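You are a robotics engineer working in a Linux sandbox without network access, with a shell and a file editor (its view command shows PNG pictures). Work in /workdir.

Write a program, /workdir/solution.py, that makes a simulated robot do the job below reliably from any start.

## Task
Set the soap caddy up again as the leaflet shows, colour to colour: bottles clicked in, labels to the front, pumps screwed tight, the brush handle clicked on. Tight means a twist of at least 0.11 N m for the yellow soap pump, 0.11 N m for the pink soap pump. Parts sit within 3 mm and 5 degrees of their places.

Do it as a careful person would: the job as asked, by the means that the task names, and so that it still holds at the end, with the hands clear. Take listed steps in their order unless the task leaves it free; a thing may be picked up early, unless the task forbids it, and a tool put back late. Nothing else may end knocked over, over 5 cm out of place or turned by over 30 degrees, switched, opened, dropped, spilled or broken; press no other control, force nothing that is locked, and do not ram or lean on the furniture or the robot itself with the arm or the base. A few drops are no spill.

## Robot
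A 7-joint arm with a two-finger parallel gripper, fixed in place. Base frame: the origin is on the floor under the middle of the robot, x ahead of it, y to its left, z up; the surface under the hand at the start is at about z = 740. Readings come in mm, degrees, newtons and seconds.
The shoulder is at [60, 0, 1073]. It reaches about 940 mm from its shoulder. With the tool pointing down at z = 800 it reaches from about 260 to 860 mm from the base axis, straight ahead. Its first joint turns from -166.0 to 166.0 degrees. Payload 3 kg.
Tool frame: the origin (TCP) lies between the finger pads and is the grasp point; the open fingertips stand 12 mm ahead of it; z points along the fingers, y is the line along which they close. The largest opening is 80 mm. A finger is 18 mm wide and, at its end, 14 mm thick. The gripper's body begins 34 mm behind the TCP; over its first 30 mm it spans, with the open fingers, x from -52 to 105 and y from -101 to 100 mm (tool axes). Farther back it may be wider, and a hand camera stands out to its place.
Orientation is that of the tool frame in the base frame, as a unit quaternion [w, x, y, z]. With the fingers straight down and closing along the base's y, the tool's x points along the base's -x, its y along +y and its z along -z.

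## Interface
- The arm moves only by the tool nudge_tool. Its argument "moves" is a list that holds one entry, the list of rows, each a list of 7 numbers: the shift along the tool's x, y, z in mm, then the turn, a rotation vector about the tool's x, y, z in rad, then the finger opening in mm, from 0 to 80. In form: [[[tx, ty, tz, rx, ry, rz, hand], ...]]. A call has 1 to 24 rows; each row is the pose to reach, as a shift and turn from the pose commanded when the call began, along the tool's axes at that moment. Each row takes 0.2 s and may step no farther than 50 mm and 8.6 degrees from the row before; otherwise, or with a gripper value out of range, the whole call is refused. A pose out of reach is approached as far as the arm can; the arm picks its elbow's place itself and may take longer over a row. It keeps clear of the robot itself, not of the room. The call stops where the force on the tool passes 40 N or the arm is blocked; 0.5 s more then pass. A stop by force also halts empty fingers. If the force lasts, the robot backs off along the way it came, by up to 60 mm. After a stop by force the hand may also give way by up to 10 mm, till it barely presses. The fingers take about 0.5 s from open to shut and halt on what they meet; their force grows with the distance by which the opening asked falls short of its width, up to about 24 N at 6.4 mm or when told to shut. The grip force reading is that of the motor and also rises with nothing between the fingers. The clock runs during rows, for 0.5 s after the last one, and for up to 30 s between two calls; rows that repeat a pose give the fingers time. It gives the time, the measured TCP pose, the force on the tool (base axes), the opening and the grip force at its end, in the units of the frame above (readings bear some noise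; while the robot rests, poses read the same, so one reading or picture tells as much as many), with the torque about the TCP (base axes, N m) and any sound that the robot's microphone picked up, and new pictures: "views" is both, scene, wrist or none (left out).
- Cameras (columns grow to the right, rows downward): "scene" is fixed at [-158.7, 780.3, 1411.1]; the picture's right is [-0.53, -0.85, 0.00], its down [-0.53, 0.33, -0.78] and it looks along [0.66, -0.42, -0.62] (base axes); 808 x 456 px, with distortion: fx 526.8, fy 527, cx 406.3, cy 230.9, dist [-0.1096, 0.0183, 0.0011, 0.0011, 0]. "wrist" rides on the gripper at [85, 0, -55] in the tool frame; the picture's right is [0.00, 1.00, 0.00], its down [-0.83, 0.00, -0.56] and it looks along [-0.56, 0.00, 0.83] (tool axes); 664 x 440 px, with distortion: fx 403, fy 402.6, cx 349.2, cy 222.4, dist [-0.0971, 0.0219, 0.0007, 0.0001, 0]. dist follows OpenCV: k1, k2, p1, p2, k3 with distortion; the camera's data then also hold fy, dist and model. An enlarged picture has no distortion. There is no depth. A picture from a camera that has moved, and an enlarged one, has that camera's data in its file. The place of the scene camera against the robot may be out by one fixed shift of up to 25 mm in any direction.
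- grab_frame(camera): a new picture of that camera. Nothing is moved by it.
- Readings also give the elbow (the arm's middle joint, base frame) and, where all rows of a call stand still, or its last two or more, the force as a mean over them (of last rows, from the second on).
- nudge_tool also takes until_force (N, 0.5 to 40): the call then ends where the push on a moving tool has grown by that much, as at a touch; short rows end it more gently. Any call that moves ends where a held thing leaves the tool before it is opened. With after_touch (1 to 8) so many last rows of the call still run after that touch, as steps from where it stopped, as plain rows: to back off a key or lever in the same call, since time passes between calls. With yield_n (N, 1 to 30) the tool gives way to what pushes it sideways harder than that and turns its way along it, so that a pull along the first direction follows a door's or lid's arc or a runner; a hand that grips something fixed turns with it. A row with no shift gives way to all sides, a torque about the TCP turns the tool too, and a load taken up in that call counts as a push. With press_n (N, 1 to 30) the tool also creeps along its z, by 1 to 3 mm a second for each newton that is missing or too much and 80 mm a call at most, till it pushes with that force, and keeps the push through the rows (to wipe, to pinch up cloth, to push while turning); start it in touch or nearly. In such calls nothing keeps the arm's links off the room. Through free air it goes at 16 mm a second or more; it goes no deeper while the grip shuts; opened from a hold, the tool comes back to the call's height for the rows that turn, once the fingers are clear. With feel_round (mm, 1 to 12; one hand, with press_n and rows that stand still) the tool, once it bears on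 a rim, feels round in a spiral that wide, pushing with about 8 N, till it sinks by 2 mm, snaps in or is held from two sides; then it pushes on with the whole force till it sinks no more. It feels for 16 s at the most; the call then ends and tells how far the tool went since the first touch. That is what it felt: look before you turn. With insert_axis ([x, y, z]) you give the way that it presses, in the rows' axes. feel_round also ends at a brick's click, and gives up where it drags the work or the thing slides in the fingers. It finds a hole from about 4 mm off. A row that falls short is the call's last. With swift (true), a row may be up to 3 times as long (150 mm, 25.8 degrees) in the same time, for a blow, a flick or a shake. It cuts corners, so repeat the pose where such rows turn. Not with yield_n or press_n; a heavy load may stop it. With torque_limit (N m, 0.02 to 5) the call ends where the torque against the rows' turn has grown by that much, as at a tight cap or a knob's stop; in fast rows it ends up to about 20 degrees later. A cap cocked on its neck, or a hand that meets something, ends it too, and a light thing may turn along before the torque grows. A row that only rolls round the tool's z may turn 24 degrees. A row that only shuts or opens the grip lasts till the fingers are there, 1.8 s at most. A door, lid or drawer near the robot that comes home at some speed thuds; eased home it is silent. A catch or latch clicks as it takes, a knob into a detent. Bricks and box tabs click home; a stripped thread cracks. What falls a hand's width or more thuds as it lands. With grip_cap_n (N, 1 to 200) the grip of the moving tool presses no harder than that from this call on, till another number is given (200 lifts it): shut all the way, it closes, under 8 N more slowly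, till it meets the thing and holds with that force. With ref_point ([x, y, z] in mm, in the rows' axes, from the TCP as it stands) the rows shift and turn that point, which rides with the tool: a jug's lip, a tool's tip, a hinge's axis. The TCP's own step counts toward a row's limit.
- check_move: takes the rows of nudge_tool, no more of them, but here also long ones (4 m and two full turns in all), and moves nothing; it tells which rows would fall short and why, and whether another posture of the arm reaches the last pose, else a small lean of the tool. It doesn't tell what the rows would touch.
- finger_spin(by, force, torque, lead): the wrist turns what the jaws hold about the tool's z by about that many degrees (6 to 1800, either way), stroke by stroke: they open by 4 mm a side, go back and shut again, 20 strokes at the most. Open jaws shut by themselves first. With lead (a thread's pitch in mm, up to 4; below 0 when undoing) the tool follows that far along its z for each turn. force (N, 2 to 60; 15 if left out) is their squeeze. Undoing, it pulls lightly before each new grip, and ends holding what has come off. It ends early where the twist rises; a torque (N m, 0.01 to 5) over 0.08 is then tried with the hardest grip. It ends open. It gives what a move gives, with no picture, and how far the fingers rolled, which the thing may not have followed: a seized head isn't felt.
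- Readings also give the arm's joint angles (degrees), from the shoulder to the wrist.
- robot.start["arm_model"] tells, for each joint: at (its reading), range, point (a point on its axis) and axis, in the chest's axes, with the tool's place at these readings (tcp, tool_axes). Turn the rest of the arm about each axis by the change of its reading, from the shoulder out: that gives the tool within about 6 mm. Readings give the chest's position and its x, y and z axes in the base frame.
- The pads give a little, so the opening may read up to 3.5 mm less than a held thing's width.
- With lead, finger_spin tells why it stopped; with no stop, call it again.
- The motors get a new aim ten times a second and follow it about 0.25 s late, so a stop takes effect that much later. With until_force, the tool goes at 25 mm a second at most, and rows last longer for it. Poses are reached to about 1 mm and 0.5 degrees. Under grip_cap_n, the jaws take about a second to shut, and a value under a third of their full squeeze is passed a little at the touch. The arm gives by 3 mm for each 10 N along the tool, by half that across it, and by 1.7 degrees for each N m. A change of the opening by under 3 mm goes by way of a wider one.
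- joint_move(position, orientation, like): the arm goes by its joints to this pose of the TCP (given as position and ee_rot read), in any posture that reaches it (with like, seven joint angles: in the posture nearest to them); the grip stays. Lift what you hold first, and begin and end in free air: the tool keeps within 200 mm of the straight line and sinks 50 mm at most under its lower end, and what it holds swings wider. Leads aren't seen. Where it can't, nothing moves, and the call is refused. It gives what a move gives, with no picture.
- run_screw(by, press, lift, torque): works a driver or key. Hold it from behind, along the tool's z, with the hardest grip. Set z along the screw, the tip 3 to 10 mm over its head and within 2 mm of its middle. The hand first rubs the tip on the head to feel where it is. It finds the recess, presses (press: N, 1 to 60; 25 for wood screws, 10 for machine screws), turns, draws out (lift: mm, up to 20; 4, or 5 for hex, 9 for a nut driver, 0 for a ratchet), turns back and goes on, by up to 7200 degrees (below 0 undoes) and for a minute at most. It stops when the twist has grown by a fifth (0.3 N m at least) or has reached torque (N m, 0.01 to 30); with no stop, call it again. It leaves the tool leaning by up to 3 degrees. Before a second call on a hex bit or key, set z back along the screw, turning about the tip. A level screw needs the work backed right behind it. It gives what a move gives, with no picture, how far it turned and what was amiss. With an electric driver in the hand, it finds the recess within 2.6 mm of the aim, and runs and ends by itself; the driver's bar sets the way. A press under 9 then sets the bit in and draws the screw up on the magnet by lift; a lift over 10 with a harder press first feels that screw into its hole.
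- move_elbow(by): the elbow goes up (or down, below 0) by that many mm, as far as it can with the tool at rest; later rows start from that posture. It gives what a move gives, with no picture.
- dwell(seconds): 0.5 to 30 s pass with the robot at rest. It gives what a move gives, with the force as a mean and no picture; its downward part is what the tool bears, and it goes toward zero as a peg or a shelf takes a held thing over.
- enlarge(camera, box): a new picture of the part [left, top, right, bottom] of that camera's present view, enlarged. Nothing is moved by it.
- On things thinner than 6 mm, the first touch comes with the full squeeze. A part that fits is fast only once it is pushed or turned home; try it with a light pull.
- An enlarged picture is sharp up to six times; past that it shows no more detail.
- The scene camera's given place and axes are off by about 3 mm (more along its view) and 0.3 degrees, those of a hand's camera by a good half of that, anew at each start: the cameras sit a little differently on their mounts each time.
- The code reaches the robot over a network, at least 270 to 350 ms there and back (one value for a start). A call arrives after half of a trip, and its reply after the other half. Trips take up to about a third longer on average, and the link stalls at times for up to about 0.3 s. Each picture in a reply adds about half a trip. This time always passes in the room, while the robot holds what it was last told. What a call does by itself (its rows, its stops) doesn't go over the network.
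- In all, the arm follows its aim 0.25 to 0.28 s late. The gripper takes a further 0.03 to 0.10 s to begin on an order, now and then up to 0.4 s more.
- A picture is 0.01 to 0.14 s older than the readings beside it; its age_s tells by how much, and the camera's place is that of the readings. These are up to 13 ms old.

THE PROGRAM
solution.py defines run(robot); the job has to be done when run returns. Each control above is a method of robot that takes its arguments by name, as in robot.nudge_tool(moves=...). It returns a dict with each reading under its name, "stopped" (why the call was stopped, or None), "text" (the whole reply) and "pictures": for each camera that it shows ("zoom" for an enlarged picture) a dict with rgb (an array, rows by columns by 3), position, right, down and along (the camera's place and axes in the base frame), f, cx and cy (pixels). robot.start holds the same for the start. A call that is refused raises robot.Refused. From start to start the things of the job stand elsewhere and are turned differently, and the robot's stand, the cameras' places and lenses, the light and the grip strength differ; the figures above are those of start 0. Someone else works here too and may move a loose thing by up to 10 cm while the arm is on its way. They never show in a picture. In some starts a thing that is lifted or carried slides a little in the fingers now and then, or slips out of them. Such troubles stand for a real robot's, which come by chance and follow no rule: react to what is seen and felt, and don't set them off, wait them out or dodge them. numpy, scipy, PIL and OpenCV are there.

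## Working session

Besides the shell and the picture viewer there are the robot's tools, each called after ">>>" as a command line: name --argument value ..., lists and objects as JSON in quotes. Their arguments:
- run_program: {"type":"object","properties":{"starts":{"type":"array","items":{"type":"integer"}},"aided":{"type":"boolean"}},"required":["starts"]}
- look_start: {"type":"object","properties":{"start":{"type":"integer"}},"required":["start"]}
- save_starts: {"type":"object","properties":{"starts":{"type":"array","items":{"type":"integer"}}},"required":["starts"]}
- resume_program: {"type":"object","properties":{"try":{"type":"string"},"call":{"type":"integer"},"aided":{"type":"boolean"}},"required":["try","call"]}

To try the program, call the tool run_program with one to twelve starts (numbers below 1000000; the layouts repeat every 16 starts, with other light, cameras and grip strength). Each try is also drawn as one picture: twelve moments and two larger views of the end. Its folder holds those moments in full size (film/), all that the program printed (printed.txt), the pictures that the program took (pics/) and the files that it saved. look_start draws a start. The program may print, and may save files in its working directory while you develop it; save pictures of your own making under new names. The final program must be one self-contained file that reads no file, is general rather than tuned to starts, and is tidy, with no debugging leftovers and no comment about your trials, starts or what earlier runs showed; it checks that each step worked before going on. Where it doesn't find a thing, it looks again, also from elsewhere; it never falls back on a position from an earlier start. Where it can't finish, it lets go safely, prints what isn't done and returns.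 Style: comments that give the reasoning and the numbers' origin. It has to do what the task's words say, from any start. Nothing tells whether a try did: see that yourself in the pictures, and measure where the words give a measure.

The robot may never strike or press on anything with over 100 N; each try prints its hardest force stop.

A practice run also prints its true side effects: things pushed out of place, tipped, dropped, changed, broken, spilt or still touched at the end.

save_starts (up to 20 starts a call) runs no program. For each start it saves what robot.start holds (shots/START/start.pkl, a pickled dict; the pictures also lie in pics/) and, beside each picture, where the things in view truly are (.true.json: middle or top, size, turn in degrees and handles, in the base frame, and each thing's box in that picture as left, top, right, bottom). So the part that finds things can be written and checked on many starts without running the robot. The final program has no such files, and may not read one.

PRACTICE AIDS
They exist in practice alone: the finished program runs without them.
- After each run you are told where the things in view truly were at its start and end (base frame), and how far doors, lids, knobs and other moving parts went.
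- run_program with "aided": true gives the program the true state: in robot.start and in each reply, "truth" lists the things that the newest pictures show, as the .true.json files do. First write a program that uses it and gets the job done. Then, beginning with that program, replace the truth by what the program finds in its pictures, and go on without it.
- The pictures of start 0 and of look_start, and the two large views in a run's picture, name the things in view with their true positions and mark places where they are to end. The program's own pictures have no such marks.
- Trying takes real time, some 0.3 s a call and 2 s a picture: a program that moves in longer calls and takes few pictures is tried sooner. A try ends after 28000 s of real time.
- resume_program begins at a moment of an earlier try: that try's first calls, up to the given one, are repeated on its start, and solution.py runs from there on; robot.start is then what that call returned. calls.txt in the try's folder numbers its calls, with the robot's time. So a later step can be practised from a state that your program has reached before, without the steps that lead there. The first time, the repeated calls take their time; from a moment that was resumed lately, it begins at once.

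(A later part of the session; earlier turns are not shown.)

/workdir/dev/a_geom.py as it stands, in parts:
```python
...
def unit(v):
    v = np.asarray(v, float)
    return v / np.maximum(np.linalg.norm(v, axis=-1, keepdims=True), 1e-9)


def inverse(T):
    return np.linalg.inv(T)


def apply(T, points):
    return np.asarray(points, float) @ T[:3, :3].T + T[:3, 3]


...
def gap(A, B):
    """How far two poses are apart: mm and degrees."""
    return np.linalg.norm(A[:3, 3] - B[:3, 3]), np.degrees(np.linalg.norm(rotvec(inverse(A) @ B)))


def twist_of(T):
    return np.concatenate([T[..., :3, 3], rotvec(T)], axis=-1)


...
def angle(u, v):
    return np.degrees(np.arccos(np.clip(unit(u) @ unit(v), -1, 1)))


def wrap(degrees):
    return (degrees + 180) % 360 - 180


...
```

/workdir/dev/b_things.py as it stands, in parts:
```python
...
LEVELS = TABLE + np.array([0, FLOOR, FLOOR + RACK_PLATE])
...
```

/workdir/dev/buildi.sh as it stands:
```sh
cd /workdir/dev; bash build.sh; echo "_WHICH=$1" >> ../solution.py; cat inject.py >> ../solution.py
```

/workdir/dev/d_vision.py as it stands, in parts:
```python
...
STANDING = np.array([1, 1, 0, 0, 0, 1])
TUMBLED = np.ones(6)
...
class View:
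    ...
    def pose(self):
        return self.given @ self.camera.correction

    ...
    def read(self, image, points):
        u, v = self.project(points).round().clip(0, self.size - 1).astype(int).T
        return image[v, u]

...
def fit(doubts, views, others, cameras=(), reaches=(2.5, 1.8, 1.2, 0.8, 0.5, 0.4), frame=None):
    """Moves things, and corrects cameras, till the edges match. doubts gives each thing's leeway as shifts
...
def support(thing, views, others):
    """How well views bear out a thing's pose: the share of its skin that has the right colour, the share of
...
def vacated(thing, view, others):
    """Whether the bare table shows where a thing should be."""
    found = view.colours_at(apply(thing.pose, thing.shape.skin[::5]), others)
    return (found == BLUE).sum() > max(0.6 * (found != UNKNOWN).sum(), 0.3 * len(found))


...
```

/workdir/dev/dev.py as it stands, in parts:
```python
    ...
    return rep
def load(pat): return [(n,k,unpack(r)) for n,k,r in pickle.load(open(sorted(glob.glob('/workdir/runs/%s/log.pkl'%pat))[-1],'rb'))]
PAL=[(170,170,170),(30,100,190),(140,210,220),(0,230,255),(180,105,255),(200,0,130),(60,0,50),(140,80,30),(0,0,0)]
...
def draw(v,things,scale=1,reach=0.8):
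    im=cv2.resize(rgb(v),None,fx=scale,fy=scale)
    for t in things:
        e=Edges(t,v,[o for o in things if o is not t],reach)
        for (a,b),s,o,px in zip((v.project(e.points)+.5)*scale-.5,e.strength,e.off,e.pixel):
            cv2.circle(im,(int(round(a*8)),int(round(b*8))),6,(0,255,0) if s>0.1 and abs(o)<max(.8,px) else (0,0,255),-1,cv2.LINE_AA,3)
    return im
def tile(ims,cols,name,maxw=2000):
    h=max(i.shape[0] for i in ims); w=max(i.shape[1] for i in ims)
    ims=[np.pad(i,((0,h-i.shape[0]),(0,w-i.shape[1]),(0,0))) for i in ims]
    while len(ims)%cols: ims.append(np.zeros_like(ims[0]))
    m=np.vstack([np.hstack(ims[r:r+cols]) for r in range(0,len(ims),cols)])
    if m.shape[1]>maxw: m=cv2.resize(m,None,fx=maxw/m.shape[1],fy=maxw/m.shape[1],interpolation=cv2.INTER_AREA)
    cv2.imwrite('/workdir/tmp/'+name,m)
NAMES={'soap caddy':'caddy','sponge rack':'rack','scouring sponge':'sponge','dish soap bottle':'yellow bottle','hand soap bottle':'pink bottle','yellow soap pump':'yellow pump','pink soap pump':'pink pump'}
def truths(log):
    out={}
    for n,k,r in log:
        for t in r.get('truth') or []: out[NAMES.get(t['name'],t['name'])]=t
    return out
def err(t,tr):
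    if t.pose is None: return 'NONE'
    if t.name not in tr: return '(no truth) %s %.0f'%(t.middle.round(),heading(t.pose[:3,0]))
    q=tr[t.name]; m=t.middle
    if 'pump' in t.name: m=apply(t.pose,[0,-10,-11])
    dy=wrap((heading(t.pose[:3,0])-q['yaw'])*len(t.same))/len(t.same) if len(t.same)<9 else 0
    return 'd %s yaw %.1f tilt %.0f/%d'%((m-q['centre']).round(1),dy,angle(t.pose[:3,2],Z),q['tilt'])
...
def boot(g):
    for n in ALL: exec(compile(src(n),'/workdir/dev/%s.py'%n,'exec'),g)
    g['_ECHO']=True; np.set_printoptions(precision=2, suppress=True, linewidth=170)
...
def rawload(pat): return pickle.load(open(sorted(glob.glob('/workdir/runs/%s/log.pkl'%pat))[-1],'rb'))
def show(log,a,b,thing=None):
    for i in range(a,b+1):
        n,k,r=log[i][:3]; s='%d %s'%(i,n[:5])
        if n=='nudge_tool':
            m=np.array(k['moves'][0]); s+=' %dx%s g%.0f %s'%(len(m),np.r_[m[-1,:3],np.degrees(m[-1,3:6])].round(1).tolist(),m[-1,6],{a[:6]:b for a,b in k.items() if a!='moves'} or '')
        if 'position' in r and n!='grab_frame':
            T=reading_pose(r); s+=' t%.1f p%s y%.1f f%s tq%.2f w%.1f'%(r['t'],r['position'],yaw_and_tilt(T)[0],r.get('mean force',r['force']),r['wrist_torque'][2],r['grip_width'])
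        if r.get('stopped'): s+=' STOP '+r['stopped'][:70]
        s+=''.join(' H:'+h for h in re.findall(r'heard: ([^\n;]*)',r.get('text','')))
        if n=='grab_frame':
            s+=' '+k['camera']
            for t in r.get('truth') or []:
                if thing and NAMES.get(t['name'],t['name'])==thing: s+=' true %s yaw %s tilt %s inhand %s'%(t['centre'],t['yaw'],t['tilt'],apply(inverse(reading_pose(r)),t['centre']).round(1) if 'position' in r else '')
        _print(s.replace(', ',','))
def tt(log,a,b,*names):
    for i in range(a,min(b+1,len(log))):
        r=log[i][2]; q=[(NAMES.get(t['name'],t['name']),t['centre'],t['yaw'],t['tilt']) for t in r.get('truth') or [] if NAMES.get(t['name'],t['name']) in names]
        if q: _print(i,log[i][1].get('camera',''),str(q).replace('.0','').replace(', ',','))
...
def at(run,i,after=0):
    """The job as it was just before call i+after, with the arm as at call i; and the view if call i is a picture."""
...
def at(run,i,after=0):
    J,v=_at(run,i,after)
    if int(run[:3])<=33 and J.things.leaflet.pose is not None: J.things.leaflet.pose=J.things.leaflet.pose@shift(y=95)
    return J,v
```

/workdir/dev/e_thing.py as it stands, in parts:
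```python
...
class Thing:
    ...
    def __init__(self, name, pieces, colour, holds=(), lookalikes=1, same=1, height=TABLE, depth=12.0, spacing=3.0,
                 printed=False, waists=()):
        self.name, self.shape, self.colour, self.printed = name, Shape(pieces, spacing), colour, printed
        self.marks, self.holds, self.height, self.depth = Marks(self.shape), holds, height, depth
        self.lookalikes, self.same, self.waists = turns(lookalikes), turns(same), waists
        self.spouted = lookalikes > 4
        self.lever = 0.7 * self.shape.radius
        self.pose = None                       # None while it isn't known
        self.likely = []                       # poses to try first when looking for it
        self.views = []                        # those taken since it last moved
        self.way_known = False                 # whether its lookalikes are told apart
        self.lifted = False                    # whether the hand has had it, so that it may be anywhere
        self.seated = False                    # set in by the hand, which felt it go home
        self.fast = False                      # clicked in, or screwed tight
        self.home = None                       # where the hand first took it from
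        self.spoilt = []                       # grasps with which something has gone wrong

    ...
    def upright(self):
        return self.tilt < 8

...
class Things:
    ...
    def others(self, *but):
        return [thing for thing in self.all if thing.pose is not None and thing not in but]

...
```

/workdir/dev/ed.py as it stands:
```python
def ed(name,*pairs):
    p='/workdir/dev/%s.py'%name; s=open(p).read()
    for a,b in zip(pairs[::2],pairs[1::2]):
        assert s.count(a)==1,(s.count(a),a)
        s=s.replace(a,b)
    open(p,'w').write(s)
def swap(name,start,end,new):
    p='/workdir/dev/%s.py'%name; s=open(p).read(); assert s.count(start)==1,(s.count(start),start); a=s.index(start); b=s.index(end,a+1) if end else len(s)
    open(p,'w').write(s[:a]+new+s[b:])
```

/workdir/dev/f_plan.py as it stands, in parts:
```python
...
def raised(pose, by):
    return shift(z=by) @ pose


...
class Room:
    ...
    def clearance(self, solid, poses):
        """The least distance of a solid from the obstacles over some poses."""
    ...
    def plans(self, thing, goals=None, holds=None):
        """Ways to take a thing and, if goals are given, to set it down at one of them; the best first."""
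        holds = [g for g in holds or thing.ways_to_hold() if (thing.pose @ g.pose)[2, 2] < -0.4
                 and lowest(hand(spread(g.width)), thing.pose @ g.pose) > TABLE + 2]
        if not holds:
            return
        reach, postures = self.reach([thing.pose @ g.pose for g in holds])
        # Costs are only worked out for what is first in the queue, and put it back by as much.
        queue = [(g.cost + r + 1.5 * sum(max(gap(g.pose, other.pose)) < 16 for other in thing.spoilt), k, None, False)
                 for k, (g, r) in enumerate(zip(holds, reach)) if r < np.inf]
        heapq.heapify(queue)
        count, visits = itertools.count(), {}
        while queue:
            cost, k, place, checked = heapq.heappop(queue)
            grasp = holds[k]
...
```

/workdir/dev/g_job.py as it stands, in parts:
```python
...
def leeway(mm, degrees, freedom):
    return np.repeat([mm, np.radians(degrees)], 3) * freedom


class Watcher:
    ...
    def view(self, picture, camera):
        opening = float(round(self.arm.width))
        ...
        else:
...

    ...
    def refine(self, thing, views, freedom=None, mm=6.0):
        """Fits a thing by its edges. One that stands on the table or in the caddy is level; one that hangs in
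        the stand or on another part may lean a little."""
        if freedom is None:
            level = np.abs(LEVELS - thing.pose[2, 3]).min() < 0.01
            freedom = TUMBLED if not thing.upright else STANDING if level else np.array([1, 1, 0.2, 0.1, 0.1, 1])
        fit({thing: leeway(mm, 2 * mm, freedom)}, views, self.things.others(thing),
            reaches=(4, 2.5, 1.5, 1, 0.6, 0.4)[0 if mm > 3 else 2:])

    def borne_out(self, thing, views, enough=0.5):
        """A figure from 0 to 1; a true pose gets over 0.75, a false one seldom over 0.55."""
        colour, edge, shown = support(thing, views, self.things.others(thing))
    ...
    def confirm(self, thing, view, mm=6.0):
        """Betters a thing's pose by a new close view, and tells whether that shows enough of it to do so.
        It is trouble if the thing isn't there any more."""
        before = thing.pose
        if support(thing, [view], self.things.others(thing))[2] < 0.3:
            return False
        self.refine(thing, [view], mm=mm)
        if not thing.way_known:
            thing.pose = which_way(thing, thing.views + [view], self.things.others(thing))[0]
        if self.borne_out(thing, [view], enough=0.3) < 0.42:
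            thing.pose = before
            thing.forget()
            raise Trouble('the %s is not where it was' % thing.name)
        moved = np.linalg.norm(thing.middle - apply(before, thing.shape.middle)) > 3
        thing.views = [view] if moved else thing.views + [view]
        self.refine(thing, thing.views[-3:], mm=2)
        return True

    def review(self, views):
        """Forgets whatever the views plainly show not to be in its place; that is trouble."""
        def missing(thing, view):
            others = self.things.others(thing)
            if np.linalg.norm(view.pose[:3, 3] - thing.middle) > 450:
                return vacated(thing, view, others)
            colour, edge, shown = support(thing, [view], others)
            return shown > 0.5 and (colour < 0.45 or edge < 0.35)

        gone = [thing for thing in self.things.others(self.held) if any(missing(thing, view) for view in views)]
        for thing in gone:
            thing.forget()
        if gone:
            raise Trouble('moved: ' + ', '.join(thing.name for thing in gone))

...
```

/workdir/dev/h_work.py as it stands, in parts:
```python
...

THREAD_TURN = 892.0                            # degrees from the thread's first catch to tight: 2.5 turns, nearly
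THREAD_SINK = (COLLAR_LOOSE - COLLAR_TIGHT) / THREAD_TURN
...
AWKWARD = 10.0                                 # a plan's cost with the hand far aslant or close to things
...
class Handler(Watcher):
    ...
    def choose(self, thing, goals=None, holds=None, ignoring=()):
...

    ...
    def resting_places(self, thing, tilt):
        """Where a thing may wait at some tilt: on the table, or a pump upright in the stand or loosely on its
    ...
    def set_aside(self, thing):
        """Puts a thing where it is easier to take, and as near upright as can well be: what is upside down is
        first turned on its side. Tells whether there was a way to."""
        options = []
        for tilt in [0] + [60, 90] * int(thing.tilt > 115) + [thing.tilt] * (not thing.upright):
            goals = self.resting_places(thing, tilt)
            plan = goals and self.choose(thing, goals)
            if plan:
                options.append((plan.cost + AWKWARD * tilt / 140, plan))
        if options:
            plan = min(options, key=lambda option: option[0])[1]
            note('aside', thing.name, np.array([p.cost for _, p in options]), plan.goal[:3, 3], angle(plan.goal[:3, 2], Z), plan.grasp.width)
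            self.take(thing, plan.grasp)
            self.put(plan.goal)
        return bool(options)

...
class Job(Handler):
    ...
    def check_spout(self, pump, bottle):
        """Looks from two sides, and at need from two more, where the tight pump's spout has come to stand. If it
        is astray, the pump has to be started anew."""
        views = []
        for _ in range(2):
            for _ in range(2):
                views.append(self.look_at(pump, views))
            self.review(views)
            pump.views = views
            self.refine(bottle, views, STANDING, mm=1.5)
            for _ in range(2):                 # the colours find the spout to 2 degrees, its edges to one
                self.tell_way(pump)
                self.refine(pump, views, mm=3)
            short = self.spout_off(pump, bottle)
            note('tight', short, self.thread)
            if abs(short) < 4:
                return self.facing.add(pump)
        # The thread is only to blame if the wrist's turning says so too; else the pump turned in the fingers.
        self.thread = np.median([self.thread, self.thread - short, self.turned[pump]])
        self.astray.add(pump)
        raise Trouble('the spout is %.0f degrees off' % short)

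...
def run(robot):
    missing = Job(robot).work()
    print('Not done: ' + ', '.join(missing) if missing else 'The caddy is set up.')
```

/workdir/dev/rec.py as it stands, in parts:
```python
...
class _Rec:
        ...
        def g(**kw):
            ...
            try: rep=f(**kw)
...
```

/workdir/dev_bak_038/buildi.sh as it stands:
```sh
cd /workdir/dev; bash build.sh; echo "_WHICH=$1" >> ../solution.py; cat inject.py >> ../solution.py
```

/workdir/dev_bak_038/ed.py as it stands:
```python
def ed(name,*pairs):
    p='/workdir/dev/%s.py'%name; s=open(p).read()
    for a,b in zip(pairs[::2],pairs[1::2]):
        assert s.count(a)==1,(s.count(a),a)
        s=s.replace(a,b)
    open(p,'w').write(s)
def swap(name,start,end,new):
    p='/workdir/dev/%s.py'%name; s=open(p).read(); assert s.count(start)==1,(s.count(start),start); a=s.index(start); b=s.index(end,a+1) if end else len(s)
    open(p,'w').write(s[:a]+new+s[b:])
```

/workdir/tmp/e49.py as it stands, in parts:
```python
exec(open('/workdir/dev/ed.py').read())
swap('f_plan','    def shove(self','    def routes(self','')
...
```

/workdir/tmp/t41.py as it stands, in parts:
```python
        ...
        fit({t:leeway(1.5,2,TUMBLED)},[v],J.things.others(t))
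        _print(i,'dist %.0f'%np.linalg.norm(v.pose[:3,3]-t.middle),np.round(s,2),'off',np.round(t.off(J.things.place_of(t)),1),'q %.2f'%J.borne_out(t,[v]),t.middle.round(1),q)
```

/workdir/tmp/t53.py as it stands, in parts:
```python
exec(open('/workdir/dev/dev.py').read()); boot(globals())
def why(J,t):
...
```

```bash
cd /workdir; export OMP_NUM_THREADS=1 OPENBLAS_NUM_THREADS=1
sed -n '/^\[646\]/,$p' runs/038_start76/notes.txt | grep -v -E "track|first|\] way|done" | cut -c1-150 | head -12
cat > tmp/t64.py <<'EOF'
exec(open('/workdir/dev/dev.py').read()); boot(globals())
run=sys.argv[1]; log=rawload(run); ims=[]
for i in map(int,sys.argv[2:]):
    while log[i][0]!='grab_frame': i-=1
    J,v=at(run,i,1); im=draw(v,J.things.others(),1); cv2.putText(im,str(i),(5,25),0,.8,(0,0,255),2); ims.append(im)
tile(ims,3,'a.png',1800)
EOF
python - <<'EOF'
exec(open('/workdir/dev/dev.py').read()); boot(globals())
log=rawload('038_start76'); show(log,604,628); tt(log,594,680,'drying stand','pink pump')
EOF
python tmp/t64.py 038_start76 604 610 614 618 622 627
```

```text
[646] seat pink pump high 14.21 [-1.4, -0.49] [-1.7, -0.3, 2.3] []
[647] PRINT pink pump on its bottle: the pink pump does not go into its place
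[652] in hand pink pump 0.43 [1.58, -0.92, -0.02, 0.02, 1.27, -0.11]
[661] aside pink pump [10.0, 6.47] [564.12, 274.03, 860.0] 0.00 34
[665] PRINT pink pump on its bottle: moved: drying stand
[679] plan pink pump 9.66 tilt [0.0, -81.8] [-2.86, -2.74, 9.57]
[691] in hand pink pump 0.76 [-1.69, 0.2, 0.97, -0.01, -1.78, 0.04]
[696] in hand pink pump 0.79 [0.84, -0.54, -1.32, 0.01, -1.09, -0.02]
[699] seat pink pump high -0.35 [0.41, -0.65] [0.9, -0.5, 2.4] []
[699] seat pink pump high -0.35 [0.41, -0.65] [0.9, -0.5, 2.4] []
[710] stroke 270.00 270.01 False [-0.2, -0.4, 0.0] [0.06, 0.03, -0.01] []
[713] thread 270.01 135.41 -179.61 -87.29
604 nudge 13x[-0.5,64.4,0.1,-0.2,0.1,60.0] g80  t1317.9 p[658.6,334.9,943.2] y-59.8 f[0.3,0.2,0.7] tq0.01 w79.2
605 grab_ wrist
606 check
607 nudge 18x[-24.5,-11.6,-0.5,3.9,3.9,-84.6] g46  t1328.2 p[662.3,308.6,943.3] y24.4 f[0.3,-0.3,0.8] tq-0.01 w45.4
608 nudge 18x[9.5,-25.4,0.5,11.2,4.0,-84.0] g46  t1332.7 p[663.6,281.3,944.4] y109.1 f[0.7,-0.5,1.5] tq0.00 w45.4
609 nudge 18x[25.8,6.8,4.4,18.3,4.0,-82.7] g46  t1337.1 p[665.9,254.3,944.4] y-166.0 f[-0.1,0.0,0.6] tq0.00 w45.4
610 grab_ wrist
611 grab_ scene
612 nudge 14x[-17.4,0.0,64.8,-0.0,-0.2,-0.1] g46 {'until_': 3.5} t1342.3 p[664.2,253.9,876.5] y-166.0 f[-0.1,-0.1,0.3] tq-0.01 w45.4
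613 nudge 14x[-16.7,-0.0,64.9,0.0,-0.2,-0.1] g46 {'until_': 3.5} t1346.0 p[666.3,253.7,810.6] y-166.0 f[0.1,1.2,-0.3] tq0.02 w45.4
614 grab_ wrist
615 nudge 10x[-0.0,0.0,46.6,1.3,0.7,0.9] g46 {'until_': 3.5} t1349.6 p[677.6,257.8,764.5] y-166.2 f[-1.2,1.2,-0.1] tq-0.01 w45.4
616 nudge 1x[0.0,0.0,0.0,0.0,0.0,0.0] g0  t1350.8 p[677.4,257.6,764.8] y-166.7 f[0.06,0.07,0.04] tq0.03 w32.2
617 nudge 13x[21.0,-2.3,-77.1,-0.1,-0.1,0.1] g0  t1354.3 p[677.3,256.8,844.4] y-166.6 f[-0.6,0.0,-1.9] tq0.02 w32.2
618 grab_ wrist
619 check
620 nudge 6x[29.4,-2.2,-110.3,0.0,-0.2,-0.1] g0  t1358.5 p[676.3,255.0,957.9] y-166.7 f[0.2,-0.9,-2.2] tq-0.04 w32.2
621 nudge 23x[-98.6,-37.3,-25.5,31.5,-79.8,57.9] g0  t1364.0 p[569.3,269.1,958.3] y133.8 f[0.5,0.2,-0.1] tq-0.04 w32.2
622 grab_ wrist
623 nudge 1x[0.4,0.1,1.0,0.0,1.7,-0.0] g0  t1365.9 p[568.6,270.0,957.8] y133.8 f[-1.0,0.1,-1.0] tq0.04 w32.2
624 nudge 16x[72.6,0.1,22.2,0.1,0.0,0.0] g0 {'until_': 3.5} t1369.3 p[569.0,269.3,907.3] y133.8 f[-0.6,0.1,0.2] tq0.05 w32.2 STOP stopped in row 13: the force on the tool changed by as much as was ask
625 nudge 16x[0.0,0.0,0.0,0.0,0.0,0.0] g0 {'press_': 4,'insert': [0.9556545453091386,0.0012475907902207428,0.2944874081301332],'yield_': 1} t1373.3 p[569.4,269.2,900.8] y134.5 f[-0.52,0.16,1.42] tq0.03 w32.2
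626 grab_ wrist
627 grab_ scene
628 nudge 16x[0.0,0.0,0.0,0.0,0.0,0.0] g0 {'press_': 8,'insert': [0.943753262310786,0.028948320997382038,0.3293808959080373],'feel_r': 3} t1382.9 p[565.5,268.7,886.8] y135.9 f[-2.1,0.0,4.61] tq0.00 w32.2 STOP stopped in row 16: it sank and bears again,or is held from two sides; H:pop
594  [('pink pump',[696,269,764],104,90),('drying stand',[777,236,781],-42,0)]
595  [('pink pump',[696,269,764],104,90),('drying stand',[777,236,781],-42,0)]
596 scene [('pink pump',[696,269,764],104,90),('drying stand',[777,236,781],-42,0)]
597 wrist [('pink pump',[696,269,764],104,90),('drying stand',[777,236,781],-42,0)]
598  [('pink pump',[696,269,764],104,90),('drying stand',[777,236,781],-42,0)]
599  [('pink pump',[696,269,764],104,90),('drying stand',[777,236,781],-42,0)]
600  [('pink pump',[696,269,764],104,90),('drying stand',[777,236,781],-42,0)]
601 wrist [('pink pump',[696,269,764],104,90),('drying stand',[777,236,781],-42,0)]
602  [('pink pump',[696,269,764],104,90),('drying stand',[777,236,781],-42,0)]
603  [('pink pump',[696,269,764],104,90),('drying stand',[777,236,781],-42,0)]
604  [('pink pump',[696,269,764],104,90),('drying stand',[777,236,781],-42,0)]
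605 wrist [('pink pump',[696,269,764],104,90),('drying stand',[777,236,781],-42,0)]
606  [('pink pump',[696,269,764],104,90),('drying stand',[777,236,781],-42,0)]
607  [('pink pump',[696,269,764],104,90),('drying stand',[777,236,781],-42,0)]
608  [('pink pump',[696,269,764],104,90),('drying stand',[777,236,781],-42,0)]
609  [('pink pump',[696,269,764],104,90),('drying stand',[777,236,781],-42,0)]
610 wrist [('pink pump',[696,269,764],104,90),('drying stand',[777,236,781],-42,0)]
611 scene [('pink pump',[696,269,764],104,90),('drying stand',[777,236,781],-42,0)]
612  [('pink pump',[696,269,764],104,90),('drying stand',[777,236,781],-42,0)]
613  [('pink pump',[696,269,764],104,90),('drying stand',[777,236,781],-42,0)]
614 wrist [('pink pump',[696,269,764],104,90),('drying stand',[777,236,781],-42,0)]
615  [('pink pump',[696,269,764],104,90),('drying stand',[777,236,781],-42,0)]
616  [('pink pump',[696,270,764],104,90),('drying stand',[777,236,781],-42,0)]
617  [('pink pump',[696,269,844],104,90),('drying stand',[774,239,797],-41,12)]
618 wrist [('pink pump',[696,269,843],103,90),('drying stand',[774,240,797],-41,12)]
619  [('pink pump',[696,269,844],103,90),('drying stand',[774,240,798],-41,12)]
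620  [('pink pump',[695,267,958],104,90),('drying stand',[764,253,872],-81,51)]
621  [('pink pump',[574,274,937],90,1),('drying stand',[730,251,825],-135,90)]
622 wrist [('pink pump',[575,274,938],90,1),('drying stand',[730,251,825],-135,90)]
623  [('pink pump',[574,275,937],90,2),('drying stand',[730,251,825],-135,90)]
624  [('pink pump',[575,274,886],90,2),('drying stand',[729,251,825],160,90)]
625  [('pink pump',[576,274,880],89,5),('drying stand',[729,251,825],155,90)]
626 wrist [('pink pump',[576,274,880],89,5),('drying stand',[729,251,825],163,90)]
627 scene [('pink pump',[576,274,880],89,5),('drying stand',[729,251,825],150,90)]
628  [('pink pump',[574,273,866],89,10),('drying stand',[729,251,825],-56,90)]
629  [('pink pump',[574,273,938],89,10),('drying stand',[729,251,825],-57,90)]
630 wrist [('pink pump',[574,273,938],89,10),('drying stand',[729,251,825],-57,90)]
631 scene [('pink pump',[574,273,938],89,10),('drying stand',[729,251,825],-57,90)]
632  [('pink pump',[575,274,937],90,3),('drying stand',[729,251,825],-57,90)]
633  [('pink pump',[575,273,885],90,3),('drying stand',[729,251,825],-145,90)]
634  [('pink pump',[575,272,877],90,6),('drying stand',[729,251,825],-121,90)]
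635 wrist [('pink pump',[575,272,877],90,6),('drying stand',[729,251,825],-158,90)]
636 scene [('pink pump',[575,272,877],90,6),('drying stand',[729,251,825],166,90)]
637  [('pink pump',[571,272,858],88,11),('drying stand',[729,251,825],-171,90)]
638  [('pink pump',[571,272,938],88,11),('drying stand',[729,251,825],-57,90)]
639 wrist [('pink pump',[571,272,938],88,11),('drying stand',[729,251,825],-57,90)]
640 scene [('pink pump',[571,272,938],88,11),('drying stand',[729,251,825],-57,90)]
641  [('pink pump',[575,273,937],89,2),('drying stand',[729,251,825],-57,90)]
642  [('pink pump',[573,273,884],89,2),('drying stand',[729,251,825],-150,90)]
643  [('pink pump',[575,273,877],90,5),('drying stand',[729,251,825],5,90)]
644 wrist [('pink pump',[575,273,877],90,5),('drying stand',[729,251,825],1,90)]
645 scene [('pink pump',[575,273,877],90,5),('drying stand',[729,251,825],-24,90)]
646  [('pink pump',[574,273,865],90,9),('drying stand',[729,251,825],-177,90)]
647  [('pink pump',[575,273,939],90,10),('drying stand',[729,251,825],-57,90)]
648  [('pink pump',[575,273,971],90,10),('drying stand',[729,251,825],-57,90)]
649  [('pink pump',[575,273,971],90,10),('drying stand',[729,251,825],-57,90)]
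650  [('pink pump',[697,269,992],102,92),('drying stand',[729,251,825],-57,90)]
651  [('pink pump',[690,266,854],74,126),('drying stand',[846,239,770],174,98)]
652 wrist [('pink pump',[690,266,854],74,126),('drying stand',[846,239,770],174,98)]
653  [('pink pump',[690,265,855],74,125),('drying stand',[846,239,770],174,98)]
654  [('pink pump',[689,265,789],74,124),('drying stand',[846,239,770],174,98)]
655  [('pink pump',[689,265,789],74,124),('drying stand',[846,239,770],174,98)]
656  [('pink pump',[698,268,769],93,101),('drying stand',[846,239,770],174,98)]
657  [('pink pump',[698,268,769],93,101),('drying stand',[846,239,770],174,98)]
658 wrist [('pink pump',[698,268,769],93,101),('drying stand',[846,239,770],174,98)]
659  [('pink pump',[698,268,769],93,101),('drying stand',[846,239,770],174,98)]
660  [('pink pump',[698,268,769],93,101),('drying stand',[846,239,770],174,98)]
661  [('pink pump',[698,268,769],93,101),('drying stand',[846,239,770],174,98)]
662  [('pink pump',[698,268,769],93,101),('drying stand',[846,239,770],174,98)]
663  [('pink pump',[698,268,769],93,101),('drying stand',[846,239,770],174,98)]
664 wrist [('pink pump',[698,268,769],93,101),('drying stand',[846,239,770],174,98)]
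665 scene [('pink pump',[698,268,769],93,101),('drying stand',[846,239,770],174,98)]
666  [('pink pump',[698,268,769],93,101),('drying stand',[846,239,770],174,98)]
667 scene [('pink pump',[698,268,769],93,101),('drying stand',[846,239,770],174,98)]
668 wrist [('pink pump',[698,268,769],93,101),('drying stand',[846,239,770],174,98)]
669  [('pink pump',[698,268,769],93,101),('drying stand',[846,239,770],174,98)]
670  [('pink pump',[698,268,769],93,101),('drying stand',[846,239,770],174,98)]
671  [('pink pump',[698,268,769],93,101),('drying stand',[846,239,770],174,98)]
672  [('pink pump',[698,268,769],93,101),('drying stand',[846,239,770],174,98)]
673 wrist [('pink pump',[698,268,769],93,101),('drying stand',[846,239,770],174,98)]
674  [('pink pump',[698,268,769],93,101),('drying stand',[846,239,770],174,98)]
675  [('pink pump',[698,268,769],93,101),('drying stand',[846,239,770],174,98)]
676  [('pink pump',[698,268,769],93,101),('drying stand',[846,239,770],174,98)]
677  [('pink pump',[698,268,769],93,101),('drying stand',[846,239,770],174,98)]
678  [('pink pump',[698,268,769],93,101),('drying stand',[846,239,770],174,98)]
679 wrist [('pink pump',[698,268,769],93,101),('drying stand',[846,239,770],174,98)]
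680  [('pink pump',[698,268,769],93,101),('drying stand',[846,239,770],174,98)]
```

View /workdir/tmp/a.png

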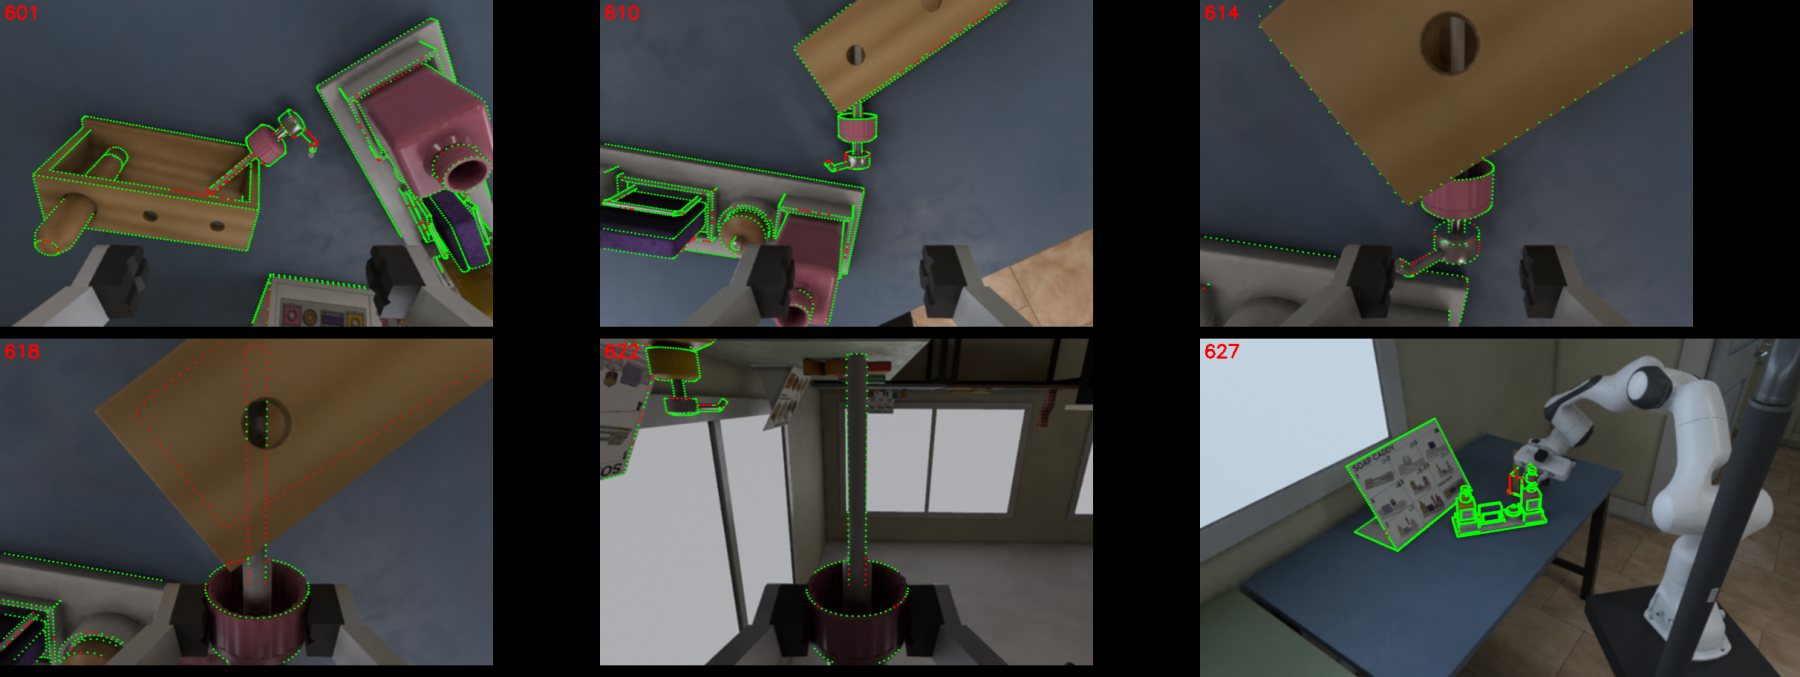

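```bash
cd /workdir; export OMP_NUM_THREADS=1 OPENBLAS_NUM_THREADS=1
grep -E "shifted|moved|plan|aside|FALL|caddy" runs/038_start64/notes.txt | grep -v track | cut -c1-130 | tail -n +14 | head -24;  grep -E "shifted|moved" runs/038_start6[679]/notes.txt | cut -c1-130
cat > tmp/t65.py <<'EOF'
exec(open('/workdir/dev/dev.py').read()); boot(globals())
for run in ('038_start64','038_start66','038_start67','038_start71'):
    log=rawload(run)
    for m in re.finditer(r'\[(\d+)\] PRINT .*the (.*) has shifted',open('/workdir/runs/%s/notes.txt'%run).read()):
        i=int(m[1]); k=i-1 if log[i][1]['camera']=='scene' else i
        J,v=at(run,k); t=J.by[m[2]]; A=t.pose; g=J.grasp; J,v=at(run,i,1); B=t.pose
        _print(run[-2:],i,m[2],'near' if k==i else 'far','tilt %.0f'%t.tilt,'w',g.width,'mid %.1f'%np.linalg.norm(apply(A,t.shape.middle)-t.middle),'tcp %.1f'%gap(A@g.pose,B@g.pose)[0],'rot',np.degrees(twist_of(inverse(A)@B)[3:]).round(1),err(t,J.tr))
EOF
python tmp/t65.py
```

```text
[357] aside pink pump [8.06, 2.64] [472.99, 311.72, 860.0] 0.00 34
[363] PRINT pink pump on its bottle: the pink pump has shifted
[364] plan pink pump 8.42 tilt [0.0, -45.0] [0.0, 0.0, 17.0]
[372] PRINT pink pump on its bottle: the pink pump has shifted
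[375] aside pink pump [8.27, 2.71] [472.99, 311.72, 860.0] 0.00 34
[397] plan pink pump 0.25 tilt [0.0, 0.0] [0.0, 0.0, 17.0]
[403] PRINT pink pump on its bottle: moved: caddy
[414] way caddy 0.10
[418] way caddy 0.22
[421] way caddy 0.21
[427] way caddy 0.20
[427] PRINT caddy found: it does not show which way the caddy faces
[428] done caddy found True
[428] plan pink pump 0.27 tilt [0.0, 0.0] [0.0, 0.0, 17.0]
[432] PRINT pink pump on its bottle: moved: caddy
[466] way caddy 0.13
[469] way caddy 0.18
[472] way caddy 0.18
[474] way caddy 0.18
[474] PRINT caddy found: it does not show which way the caddy faces
[475] done caddy found True
[475] plan pink pump 0.33 tilt [0.0, 0.0] [0.0, 0.0, 17.0]
[480] PRINT pink pump on its bottle: moved: caddy
[514] way caddy 0.14
runs/038_start66/notes.txt:[56] PRINT rack in place: moved: rack
runs/038_start66/notes.txt:[204] PRINT yellow bottle clicked in place: the yellow bottle has shifted
runs/038_start66/notes.txt:[550] PRINT pink bottle still clicked in: moved: pink pump
runs/038_start66/notes.txt:[596] PRINT brush handle clicked in place: the brush handle has shifted
runs/038_start66/notes.txt:[605] PRINT brush handle clicked in place: the brush handle has shifted
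runs/038_start67/notes.txt:[481] PRINT pink pump on its bottle: the pink pump has shifted
runs/038_start67/notes.txt:[489] PRINT pink pump on its bottle: the pink pump has shifted
runs/038_start67/notes.txt:[496] PRINT pink pump on its bottle: the pink pump has shifted
runs/038_start69/notes.txt:[726] PRINT pink bottle still clicked in: moved: pink pump
64 363 pink pump far tilt 100 w 34 mid 4.4 tcp 5.5 rot [-0.1  0.5 -4.8] d [-0.6  0.   5.5] yaw 4.2 tilt 100/101
64 372 pink pump near tilt 100 w 34 mid 1.2 tcp 2.0 rot [-0.1 -0.7  3.4] d [-0.6 -1.  -0. ] yaw -0.6 tilt 100/101
66 204 yellow bottle far tilt 92 w 54 mid 4.0 tcp 5.0 rot [ 2.3 -0.2 -0.9] d [ 1.6 -0.7 -3.9] yaw -0.0 tilt 92/90
66 596 brush handle far tilt 91 w 24 mid 3.8 tcp 3.8 rot [ 1.3 -2.7 -2.3] d [-3.5 -3.   2.1] yaw 0.0 tilt 91/89
66 605 brush handle near tilt 89 w 24 mid 3.9 tcp 2.5 rot [-1.5  3.2 -1. ] d [-0.7 -2.2 -0. ] yaw 0.0 tilt 89/89
67 481 pink pump far tilt 102 w 23 mid 6.2 tcp 5.4 rot [-1.   0.2  1. ] d [-2.7  5.5  4.2] yaw -0.8 tilt 102/101
67 489 pink pump far tilt 115 w 34 mid 5.0 tcp 0.8 rot [-12.7   4.7   5.7] d [-3.8  8.6  7.9] yaw -7.4 tilt 115/101
67 496 pink pump far tilt 111 w 34 mid 7.0 tcp 7.6 rot [ 4.1 -1.8  0.7] d [-1.7  6.2 14.1] yaw -6.0 tilt 111/101
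71 384 pink pump near tilt 179 w 6 mid 2.9 tcp 3.4 rot [ 1.8  1.7 -1.8] d [-1.  -0.6  2. ] yaw -2.5 tilt 179/180
71 392 pink pump far tilt 178 w 6 mid 4.3 tcp 6.0 rot [-1.4 -2.5 -1.7] d [-0.4  2.7  4.6] yaw -0.7 tilt 178/180
71 398 pink pump far tilt 177 w 6 mid 5.6 tcp 5.6 rot [-0.5 -0.6  2.8] d [-0.7  3.2 -1. ] yaw -3.5 tilt 177/180
71 406 pink pump far tilt 175 w 6 mid 9.9 tcp 10.5 rot [-1.7 -2.3 -0.7] d [-0.2  5.3  8.6] yaw -2.9 tilt 175/180
71 414 pink pump far tilt 179 w 6 mid 7.2 tcp 9.5 rot [ 2.7  4.2 -1.2] d [-1.9 -0.5  4.7] yaw -1.6 tilt 179/180
71 446 pink pump far tilt 180 w 34 mid 5.1 tcp 5.2 rot [-0.8 -0.7  1.1] d [-0.3 -1.3  6.8] yaw -0.9 tilt 180/180
```

```bash
cd /workdir; export OMP_NUM_THREADS=1 OPENBLAS_NUM_THREADS=1
cat > tmp/t66.py <<'EOF'
exec(open('/workdir/dev/dev.py').read()); boot(globals())
ims=[]
for a in sys.argv[1:]:
    run,i,name=a.split(':'); i=int(i); name=name.replace('_',' '); log=rawload(run)
    for k in (i-1,i):
        if log[k][0]!='grab_frame': continue
        J,v=at(run,k); t=J.by[name]; o=J.things.others(t)
        _print(run,k,log[k][1]['camera'],np.round(support(t,[v],o),2),'dist %.0f'%np.linalg.norm(v.pose[:3,3]-t.middle),vacated(t,v,o),err(t,J.tr))
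        ims.append(draw(v,[t]+o))
tile(ims,3,'a.png',1800)
EOF
python tmp/t66.py 038_start64:403:caddy 038_start66:550:pink_pump 038_start69:726:pink_pump; sed -n '/^def support/,/^def which_way/p' dev/d_vision.py
```

```text
038_start64 402 wrist [0.97 0.93 0.33] dist 268 False d [-0.4  0.2  1. ] yaw -0.2 tilt 0/0
038_start64 403 scene [0.07 0.97 0.44] dist 1060 True d [-0.4  0.2  1. ] yaw -0.2 tilt 0/0
038_start66 550 wrist [0.33 0.58 1.  ] dist 126 False d [ 3.3 -1.1  1.8] yaw 3.9 tilt 1/0
038_start69 726 wrist [0.67 0.3  1.  ] dist 121 False d [-1.  -1.5  2.2] yaw 2.1 tilt 0/0
def support(thing, views, others):
    """How well views bear out a thing's pose: the share of its skin that has the right colour, the share of
    its outline that has an edge, and how much of it they show (1 for one full view)."""
    shape, shown, agreed, lengths = thing.shape, 0.0, np.zeros(4), np.zeros(2)
    pick = slice(None, None, max(1, len(shape.skin) // 400))
    skin, normals, colours = shape.skin[pick], shape.skin_normal[pick], shape.skin_colour[pick]
    for view in views:
        eye, off_skin = apply(inverse(thing.pose), view.pose[:3, 3]), skin + 0.8 * normals
        area = np.maximum((normals * unit(eye - skin)).sum(1), 0) * ~shape.hides(off_skin, eye)
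        found = view.colours_at(apply(thing.pose, off_skin), others)
        seen = (area > 0) & (found != UNKNOWN)
        says, main = AGREEMENT[colours[seen], found[seen]], colours[seen] == thing.colour
        shown += area[seen].sum() / max(area.sum(), 1e-6)
        agreed += area[seen] @ np.c_[says >= 0, np.ones(len(says)), main & (says > 0), main]
        edges = Edges(thing, view, others, 0.8)
        matched = (edges.strength > 0.1) & (np.abs(edges.off) < np.maximum(0.8, edges.pixel))
        lengths += (edges.length * edges.rim) @ np.c_[matched, np.ones(len(matched))]
    # Kindred colours pass, as long as half of the main colour shows as itself.
    colour = agreed[0] / max(agreed[1], 1e-6) * min(1.0, 2 * (agreed[2] + 0.5) / (agreed[3] + 1))
    return colour, lengths[0] / max(lengths[1], 1e-6), shown


def vacated(thing, view, others):
    """Whether the bare table shows where a thing should be."""
    found = view.colours_at(apply(thing.pose, thing.shape.skin[::5]), others)
    return (found == BLUE).sum() > max(0.6 * (found != UNKNOWN).sum(), 0.3 * len(found))


def which_way(thing, views, others):
```

View /workdir/tmp/a.png

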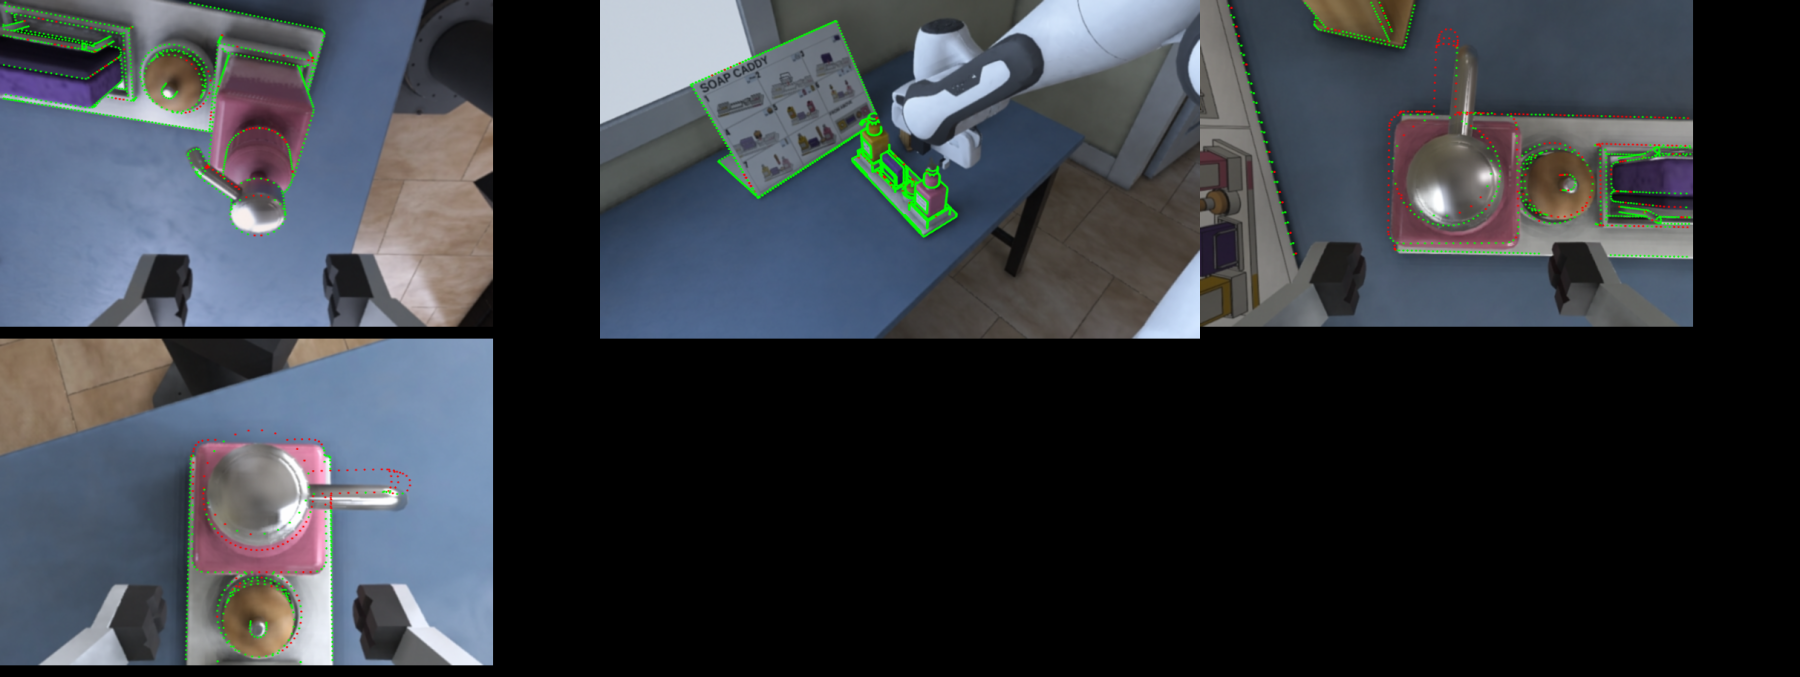

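```bash
cd /workdir; export OMP_NUM_THREADS=1 OPENBLAS_NUM_THREADS=1
grep -n -E "^(STANDING|TUMBLED)" dev/d_vision.py
cat > tmp/e50.py <<'EOF'
exec(open('/workdir/dev/ed.py').read())
swap('g_job','        """Fits a thing by its edges. One','        fit({thing: leeway(mm, 2 * mm','''        """Fits a thing by its edges. One that stands on the table or in the caddy is level; one that hangs in
        the stand or on another part may lean a little. How high and aslant a fallen one lies only shows from
        two sides."""
        if freedom is None:
            sides = [view.pose[:3, 3] - thing.middle for view in views]
            if thing.upright:
                freedom = STANDING if np.abs(LEVELS - thing.pose[2, 3]).min() < 0.01 else RESTING
            else:
                freedom = TUMBLED if max(angle(side, sides[-1]) for side in sides) > 25 else RESTING
''')
ed('g_job','''        moved = np.linalg.norm(thing.middle - apply(before, thing.shape.middle)) > 3
''','''        sight = unit(thing.middle - view.pose[:3, 3])
        moved = np.linalg.norm(np.cross(sight, thing.middle - apply(before, thing.shape.middle))) > 2.7
''')
swap('g_job','        """Forgets whatever the views','        gone = [','''        """Forgets whatever the views plainly show not to be in its place; that is trouble. From very near, a
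        millimetre of error looks as bad as that; from afar, only the bare table tells."""
        def missing(thing, view):
            others, distance = self.things.others(thing), np.linalg.norm(view.pose[:3, 3] - thing.middle)
            if distance < 150 or distance > 450 and not vacated(thing, view, others):
                return False
            colour, edge, shown = support(thing, [view], others)
            return edge < 0.6 if distance > 450 else shown > 0.5 and (colour < 0.45 or edge < 0.35)

''')
ed('f_plan','''        if not holds:
            return
''','''        rising = [raised(thing.pose, by) for by in range(20, 120, 4)]
        if not holds or thing.tilt > 45 and self.clearance(thing.shape, rising) < -1.5:
            return                             # what has fallen under the stand's shelf would lift the stand
''')
ed('h_work','''        options = []
        for tilt in [0] + [60, 90] * int(thing.tilt > 115) + [thing.tilt] * (not thing.upright):
            goals = self.resting_places(thing, tilt)
            plan = goals and self.choose(thing, goals)
            if plan:
                options.append((plan.cost + AWKWARD * tilt / 140, plan))
        if options:
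            plan = min(options, key=lambda option: option[0])[1]
''','''        options = []
        for tilt in [0] + [60, 90] * int(thing.tilt > 115) + [thing.tilt] * (not thing.upright):
            goals = self.resting_places(thing, tilt)
            plan = goals and self.choose(thing, goals)
            if plan:
                options.append((plan.cost + AWKWARD * tilt / 140 * (1 + 2 * thing.set_aside), plan))
        if options:
            plan = min(options, key=lambda option: option[0])[1]
            thing.set_aside += 1
''','''        first turned on its side. Tells whether there was a way to."""''','''        first turned on its side. The more often it has been moved, the more it counts to get it upright. Tells
        whether there was a way to."""''')
ed('e_thing','''        self.home = None ''','''        self.set_aside = 0                     # how many times
        self.home = None ''')
EOF
python tmp/e50.py; sed -n '/^STANDING/,+3p' dev/d_vision.py
python - <<'EOF'
exec(open('/workdir/dev/dev.py').read()); boot(globals())
out=[]
for d in sorted(glob.glob('/workdir/runs/03[3-8]_*')):
    if 'caddy is set up' not in open(d+'/printed.txt').read(): continue
    log=pickle.load(open(d+'/log.pkl','rb')); tr=truths(log[-40:]); m=re.findall(r'\] tight (\S+)',open(d+'/notes.txt').read())
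    f=lambda a,b: int(wrap(tr[a]['yaw']-tr[b]['yaw']))
    out.append('%s %d,%d/%d,%d %s'%(d[-11:].replace('_start',':')[-6:],f('yellow pump','caddy'),f('pink pump','caddy'),f('yellow pump','yellow bottle'),f('pink pump','pink bottle'),[round(float(x)) for x in m]))
_print(' | '.join(out).replace(', ',','))
EOF
```

```text
27:STANDING = np.array([1, 1, 0, 0, 0, 1])
28:TUMBLED = np.ones(6)
STANDING = np.array([1, 1, 0, 0, 0, 1])
TUMBLED = np.ones(6)


033:32 -1,2/-2,2 [-2,-12,-12,3] | 033:34 -3,-2/-5,-1 [-4,0] | 033:35 -3,-4/-4,-3 [-3,-2] | 033:38 1,-1/1,-1 [0,0] | 033:40 1,-1/3,-1 [2,0] | 033:42 0,1/1,0 [3,0] | 033:45 0,10/0,11 [0,-12,-11,9,9,-12,-12,2] | 033:46 0,-1/1,0 [2,0] | 033:47 -1,1/0,2 [0,2] | /033:5 0,-3/1,-2 [2,-1] | 034:49 1,-2/0,-4 [0,-12,-13,17,17,-4] | 034:52 -2,-1/0,0 [0,0] | 034:55 0,0/-1,-1 [-2,-1] | 034:57 -2,-2/-1,-2 [0,1] | 034:58 -1,-1/-1,1 [0,2] | 034:59 -2,-1/-1,0 [-2,0] | 034:61 1,2/0,1 [0,0] | 036:66 -2,-1/-2,0 [-2,0] | 037:69 0,-1/-2,-1 [-1,-1] | 037:71 1,0/0,-1 [1,-1] | 038:64 -1,-2/-1,-3 [-3,-2] | 038:66 -2,-4/-2,-4 [-2,-3] | 038:69 1,0/1,0 [8,7,1,1]
```

```bash
cd /workdir; export OMP_NUM_THREADS=1 OPENBLAS_NUM_THREADS=1
cat > tmp/e51.py <<'EOF'
exec(open('/workdir/dev/ed.py').read())
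ed('d_vision','TUMBLED = np.ones(6)\n','RESTING = np.array([1, 1, 0.2, 0.1, 0.1, 1])\nTUMBLED = np.ones(6)\n')
ed('h_work','THREAD_TURN = 892.0 ','THREAD_TURN = 893.0 ','if abs(short) < 4:','if abs(short) < 3.5:')
EOF
python tmp/e51.py; sed -n 20,30p dev/d_vision.py; bash dev/buildi.sh "['pink pump','brush handle','early']"; grep -E "PRINT|thread|stroke|seat yellow p|in hand yellow p" runs/038_start69/notes.txt | sed -n 3,22p | cut -c1-140
```

```text
_k = np.arange(110) + 0.5                      # directions spread evenly over the sphere (golden angle)
DIRECTIONS = np.c_[np.sqrt(1 - (1 - _k / 55) ** 2)[:, None] * np.c_[np.cos(2.39996 * _k), np.sin(2.39996 * _k)],
                   1 - _k / 55]
CUBE_TURNS = twisted(np.c_[np.zeros((24, 3)), Rotation.create_group('O').as_rotvec()])

# How far a pose may be off, as shifts (mm) and turns (rad) along and about three axes.
STANDING = np.array([1, 1, 0, 0, 0, 1])
RESTING = np.array([1, 1, 0.2, 0.1, 0.1, 1])
TUMBLED = np.ones(6)

[226] in hand yellow pump 0.89 [0.52, 0.95, -0.36, -0.26, -0.51, -0.0]
[230] in hand yellow pump 0.86 [-0.01, -0.5, -0.32, -0.14, 0.08, 0.0]
[233] seat yellow pump high 0.55 [0.07, -0.01] [-1.5, 1.7, 4.3] ['pop']
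[233] seat yellow pump high 0.55 [0.07, -0.01] [-1.5, 1.7, 4.3] ['pop']
[243] stroke 195.00 194.93 False [-0.3, 0.3, 0.9] [0.03, 0.03, -0.03] ['pop']
[246] thread 194.93 91.46 -175.83 -152.79
[252] stroke 180.00 374.93 False [-2.0, 0.3, 2.6] [-0.1, 0.23, 0.01] ['pop']
[255] thread 374.93 138.14 4.17 -153.31
[261] stroke 180.00 554.98 False [0.0, 0.4, 0.1] [-0.03, 0.04, 0.01] ['pop']
[264] thread 554.98 279.79 -175.88 -153.45
[270] stroke 180.00 735.14 False [-1.3, 0.1, 0.1] [-0.08, 0.08, 0.02] ['pop']
[273] thread 735.14 485.69 3.96 -153.50
[283] stroke 180.00 896.41 True [-0.8, 0.6, -0.1] [-0.02, -0.02, 0.0] ['pop']
[289] thread 896.41 541.63 -157.31 -153.19
[289] PRINT yellow pump tight: the yellow pump does not follow its thread
[297] stroke -270.00 626.42 False [-1.1, 1.0, 1.0] [0.17, 0.03, -0.03] ['pop']
[300] thread 626.42 412.28 112.68 -151.06
[308] stroke -240.00 386.23 False [-1.1, 3.2, -0.5] [0.22, 0.15, 0.02] ['pop']
[311] thread 386.23 164.42 -7.13 -152.56
[319] stroke -180.00 206.08 False [-0.9, 2.9, -0.6] [0.24, 0.18, 0.0] ['pop']
```

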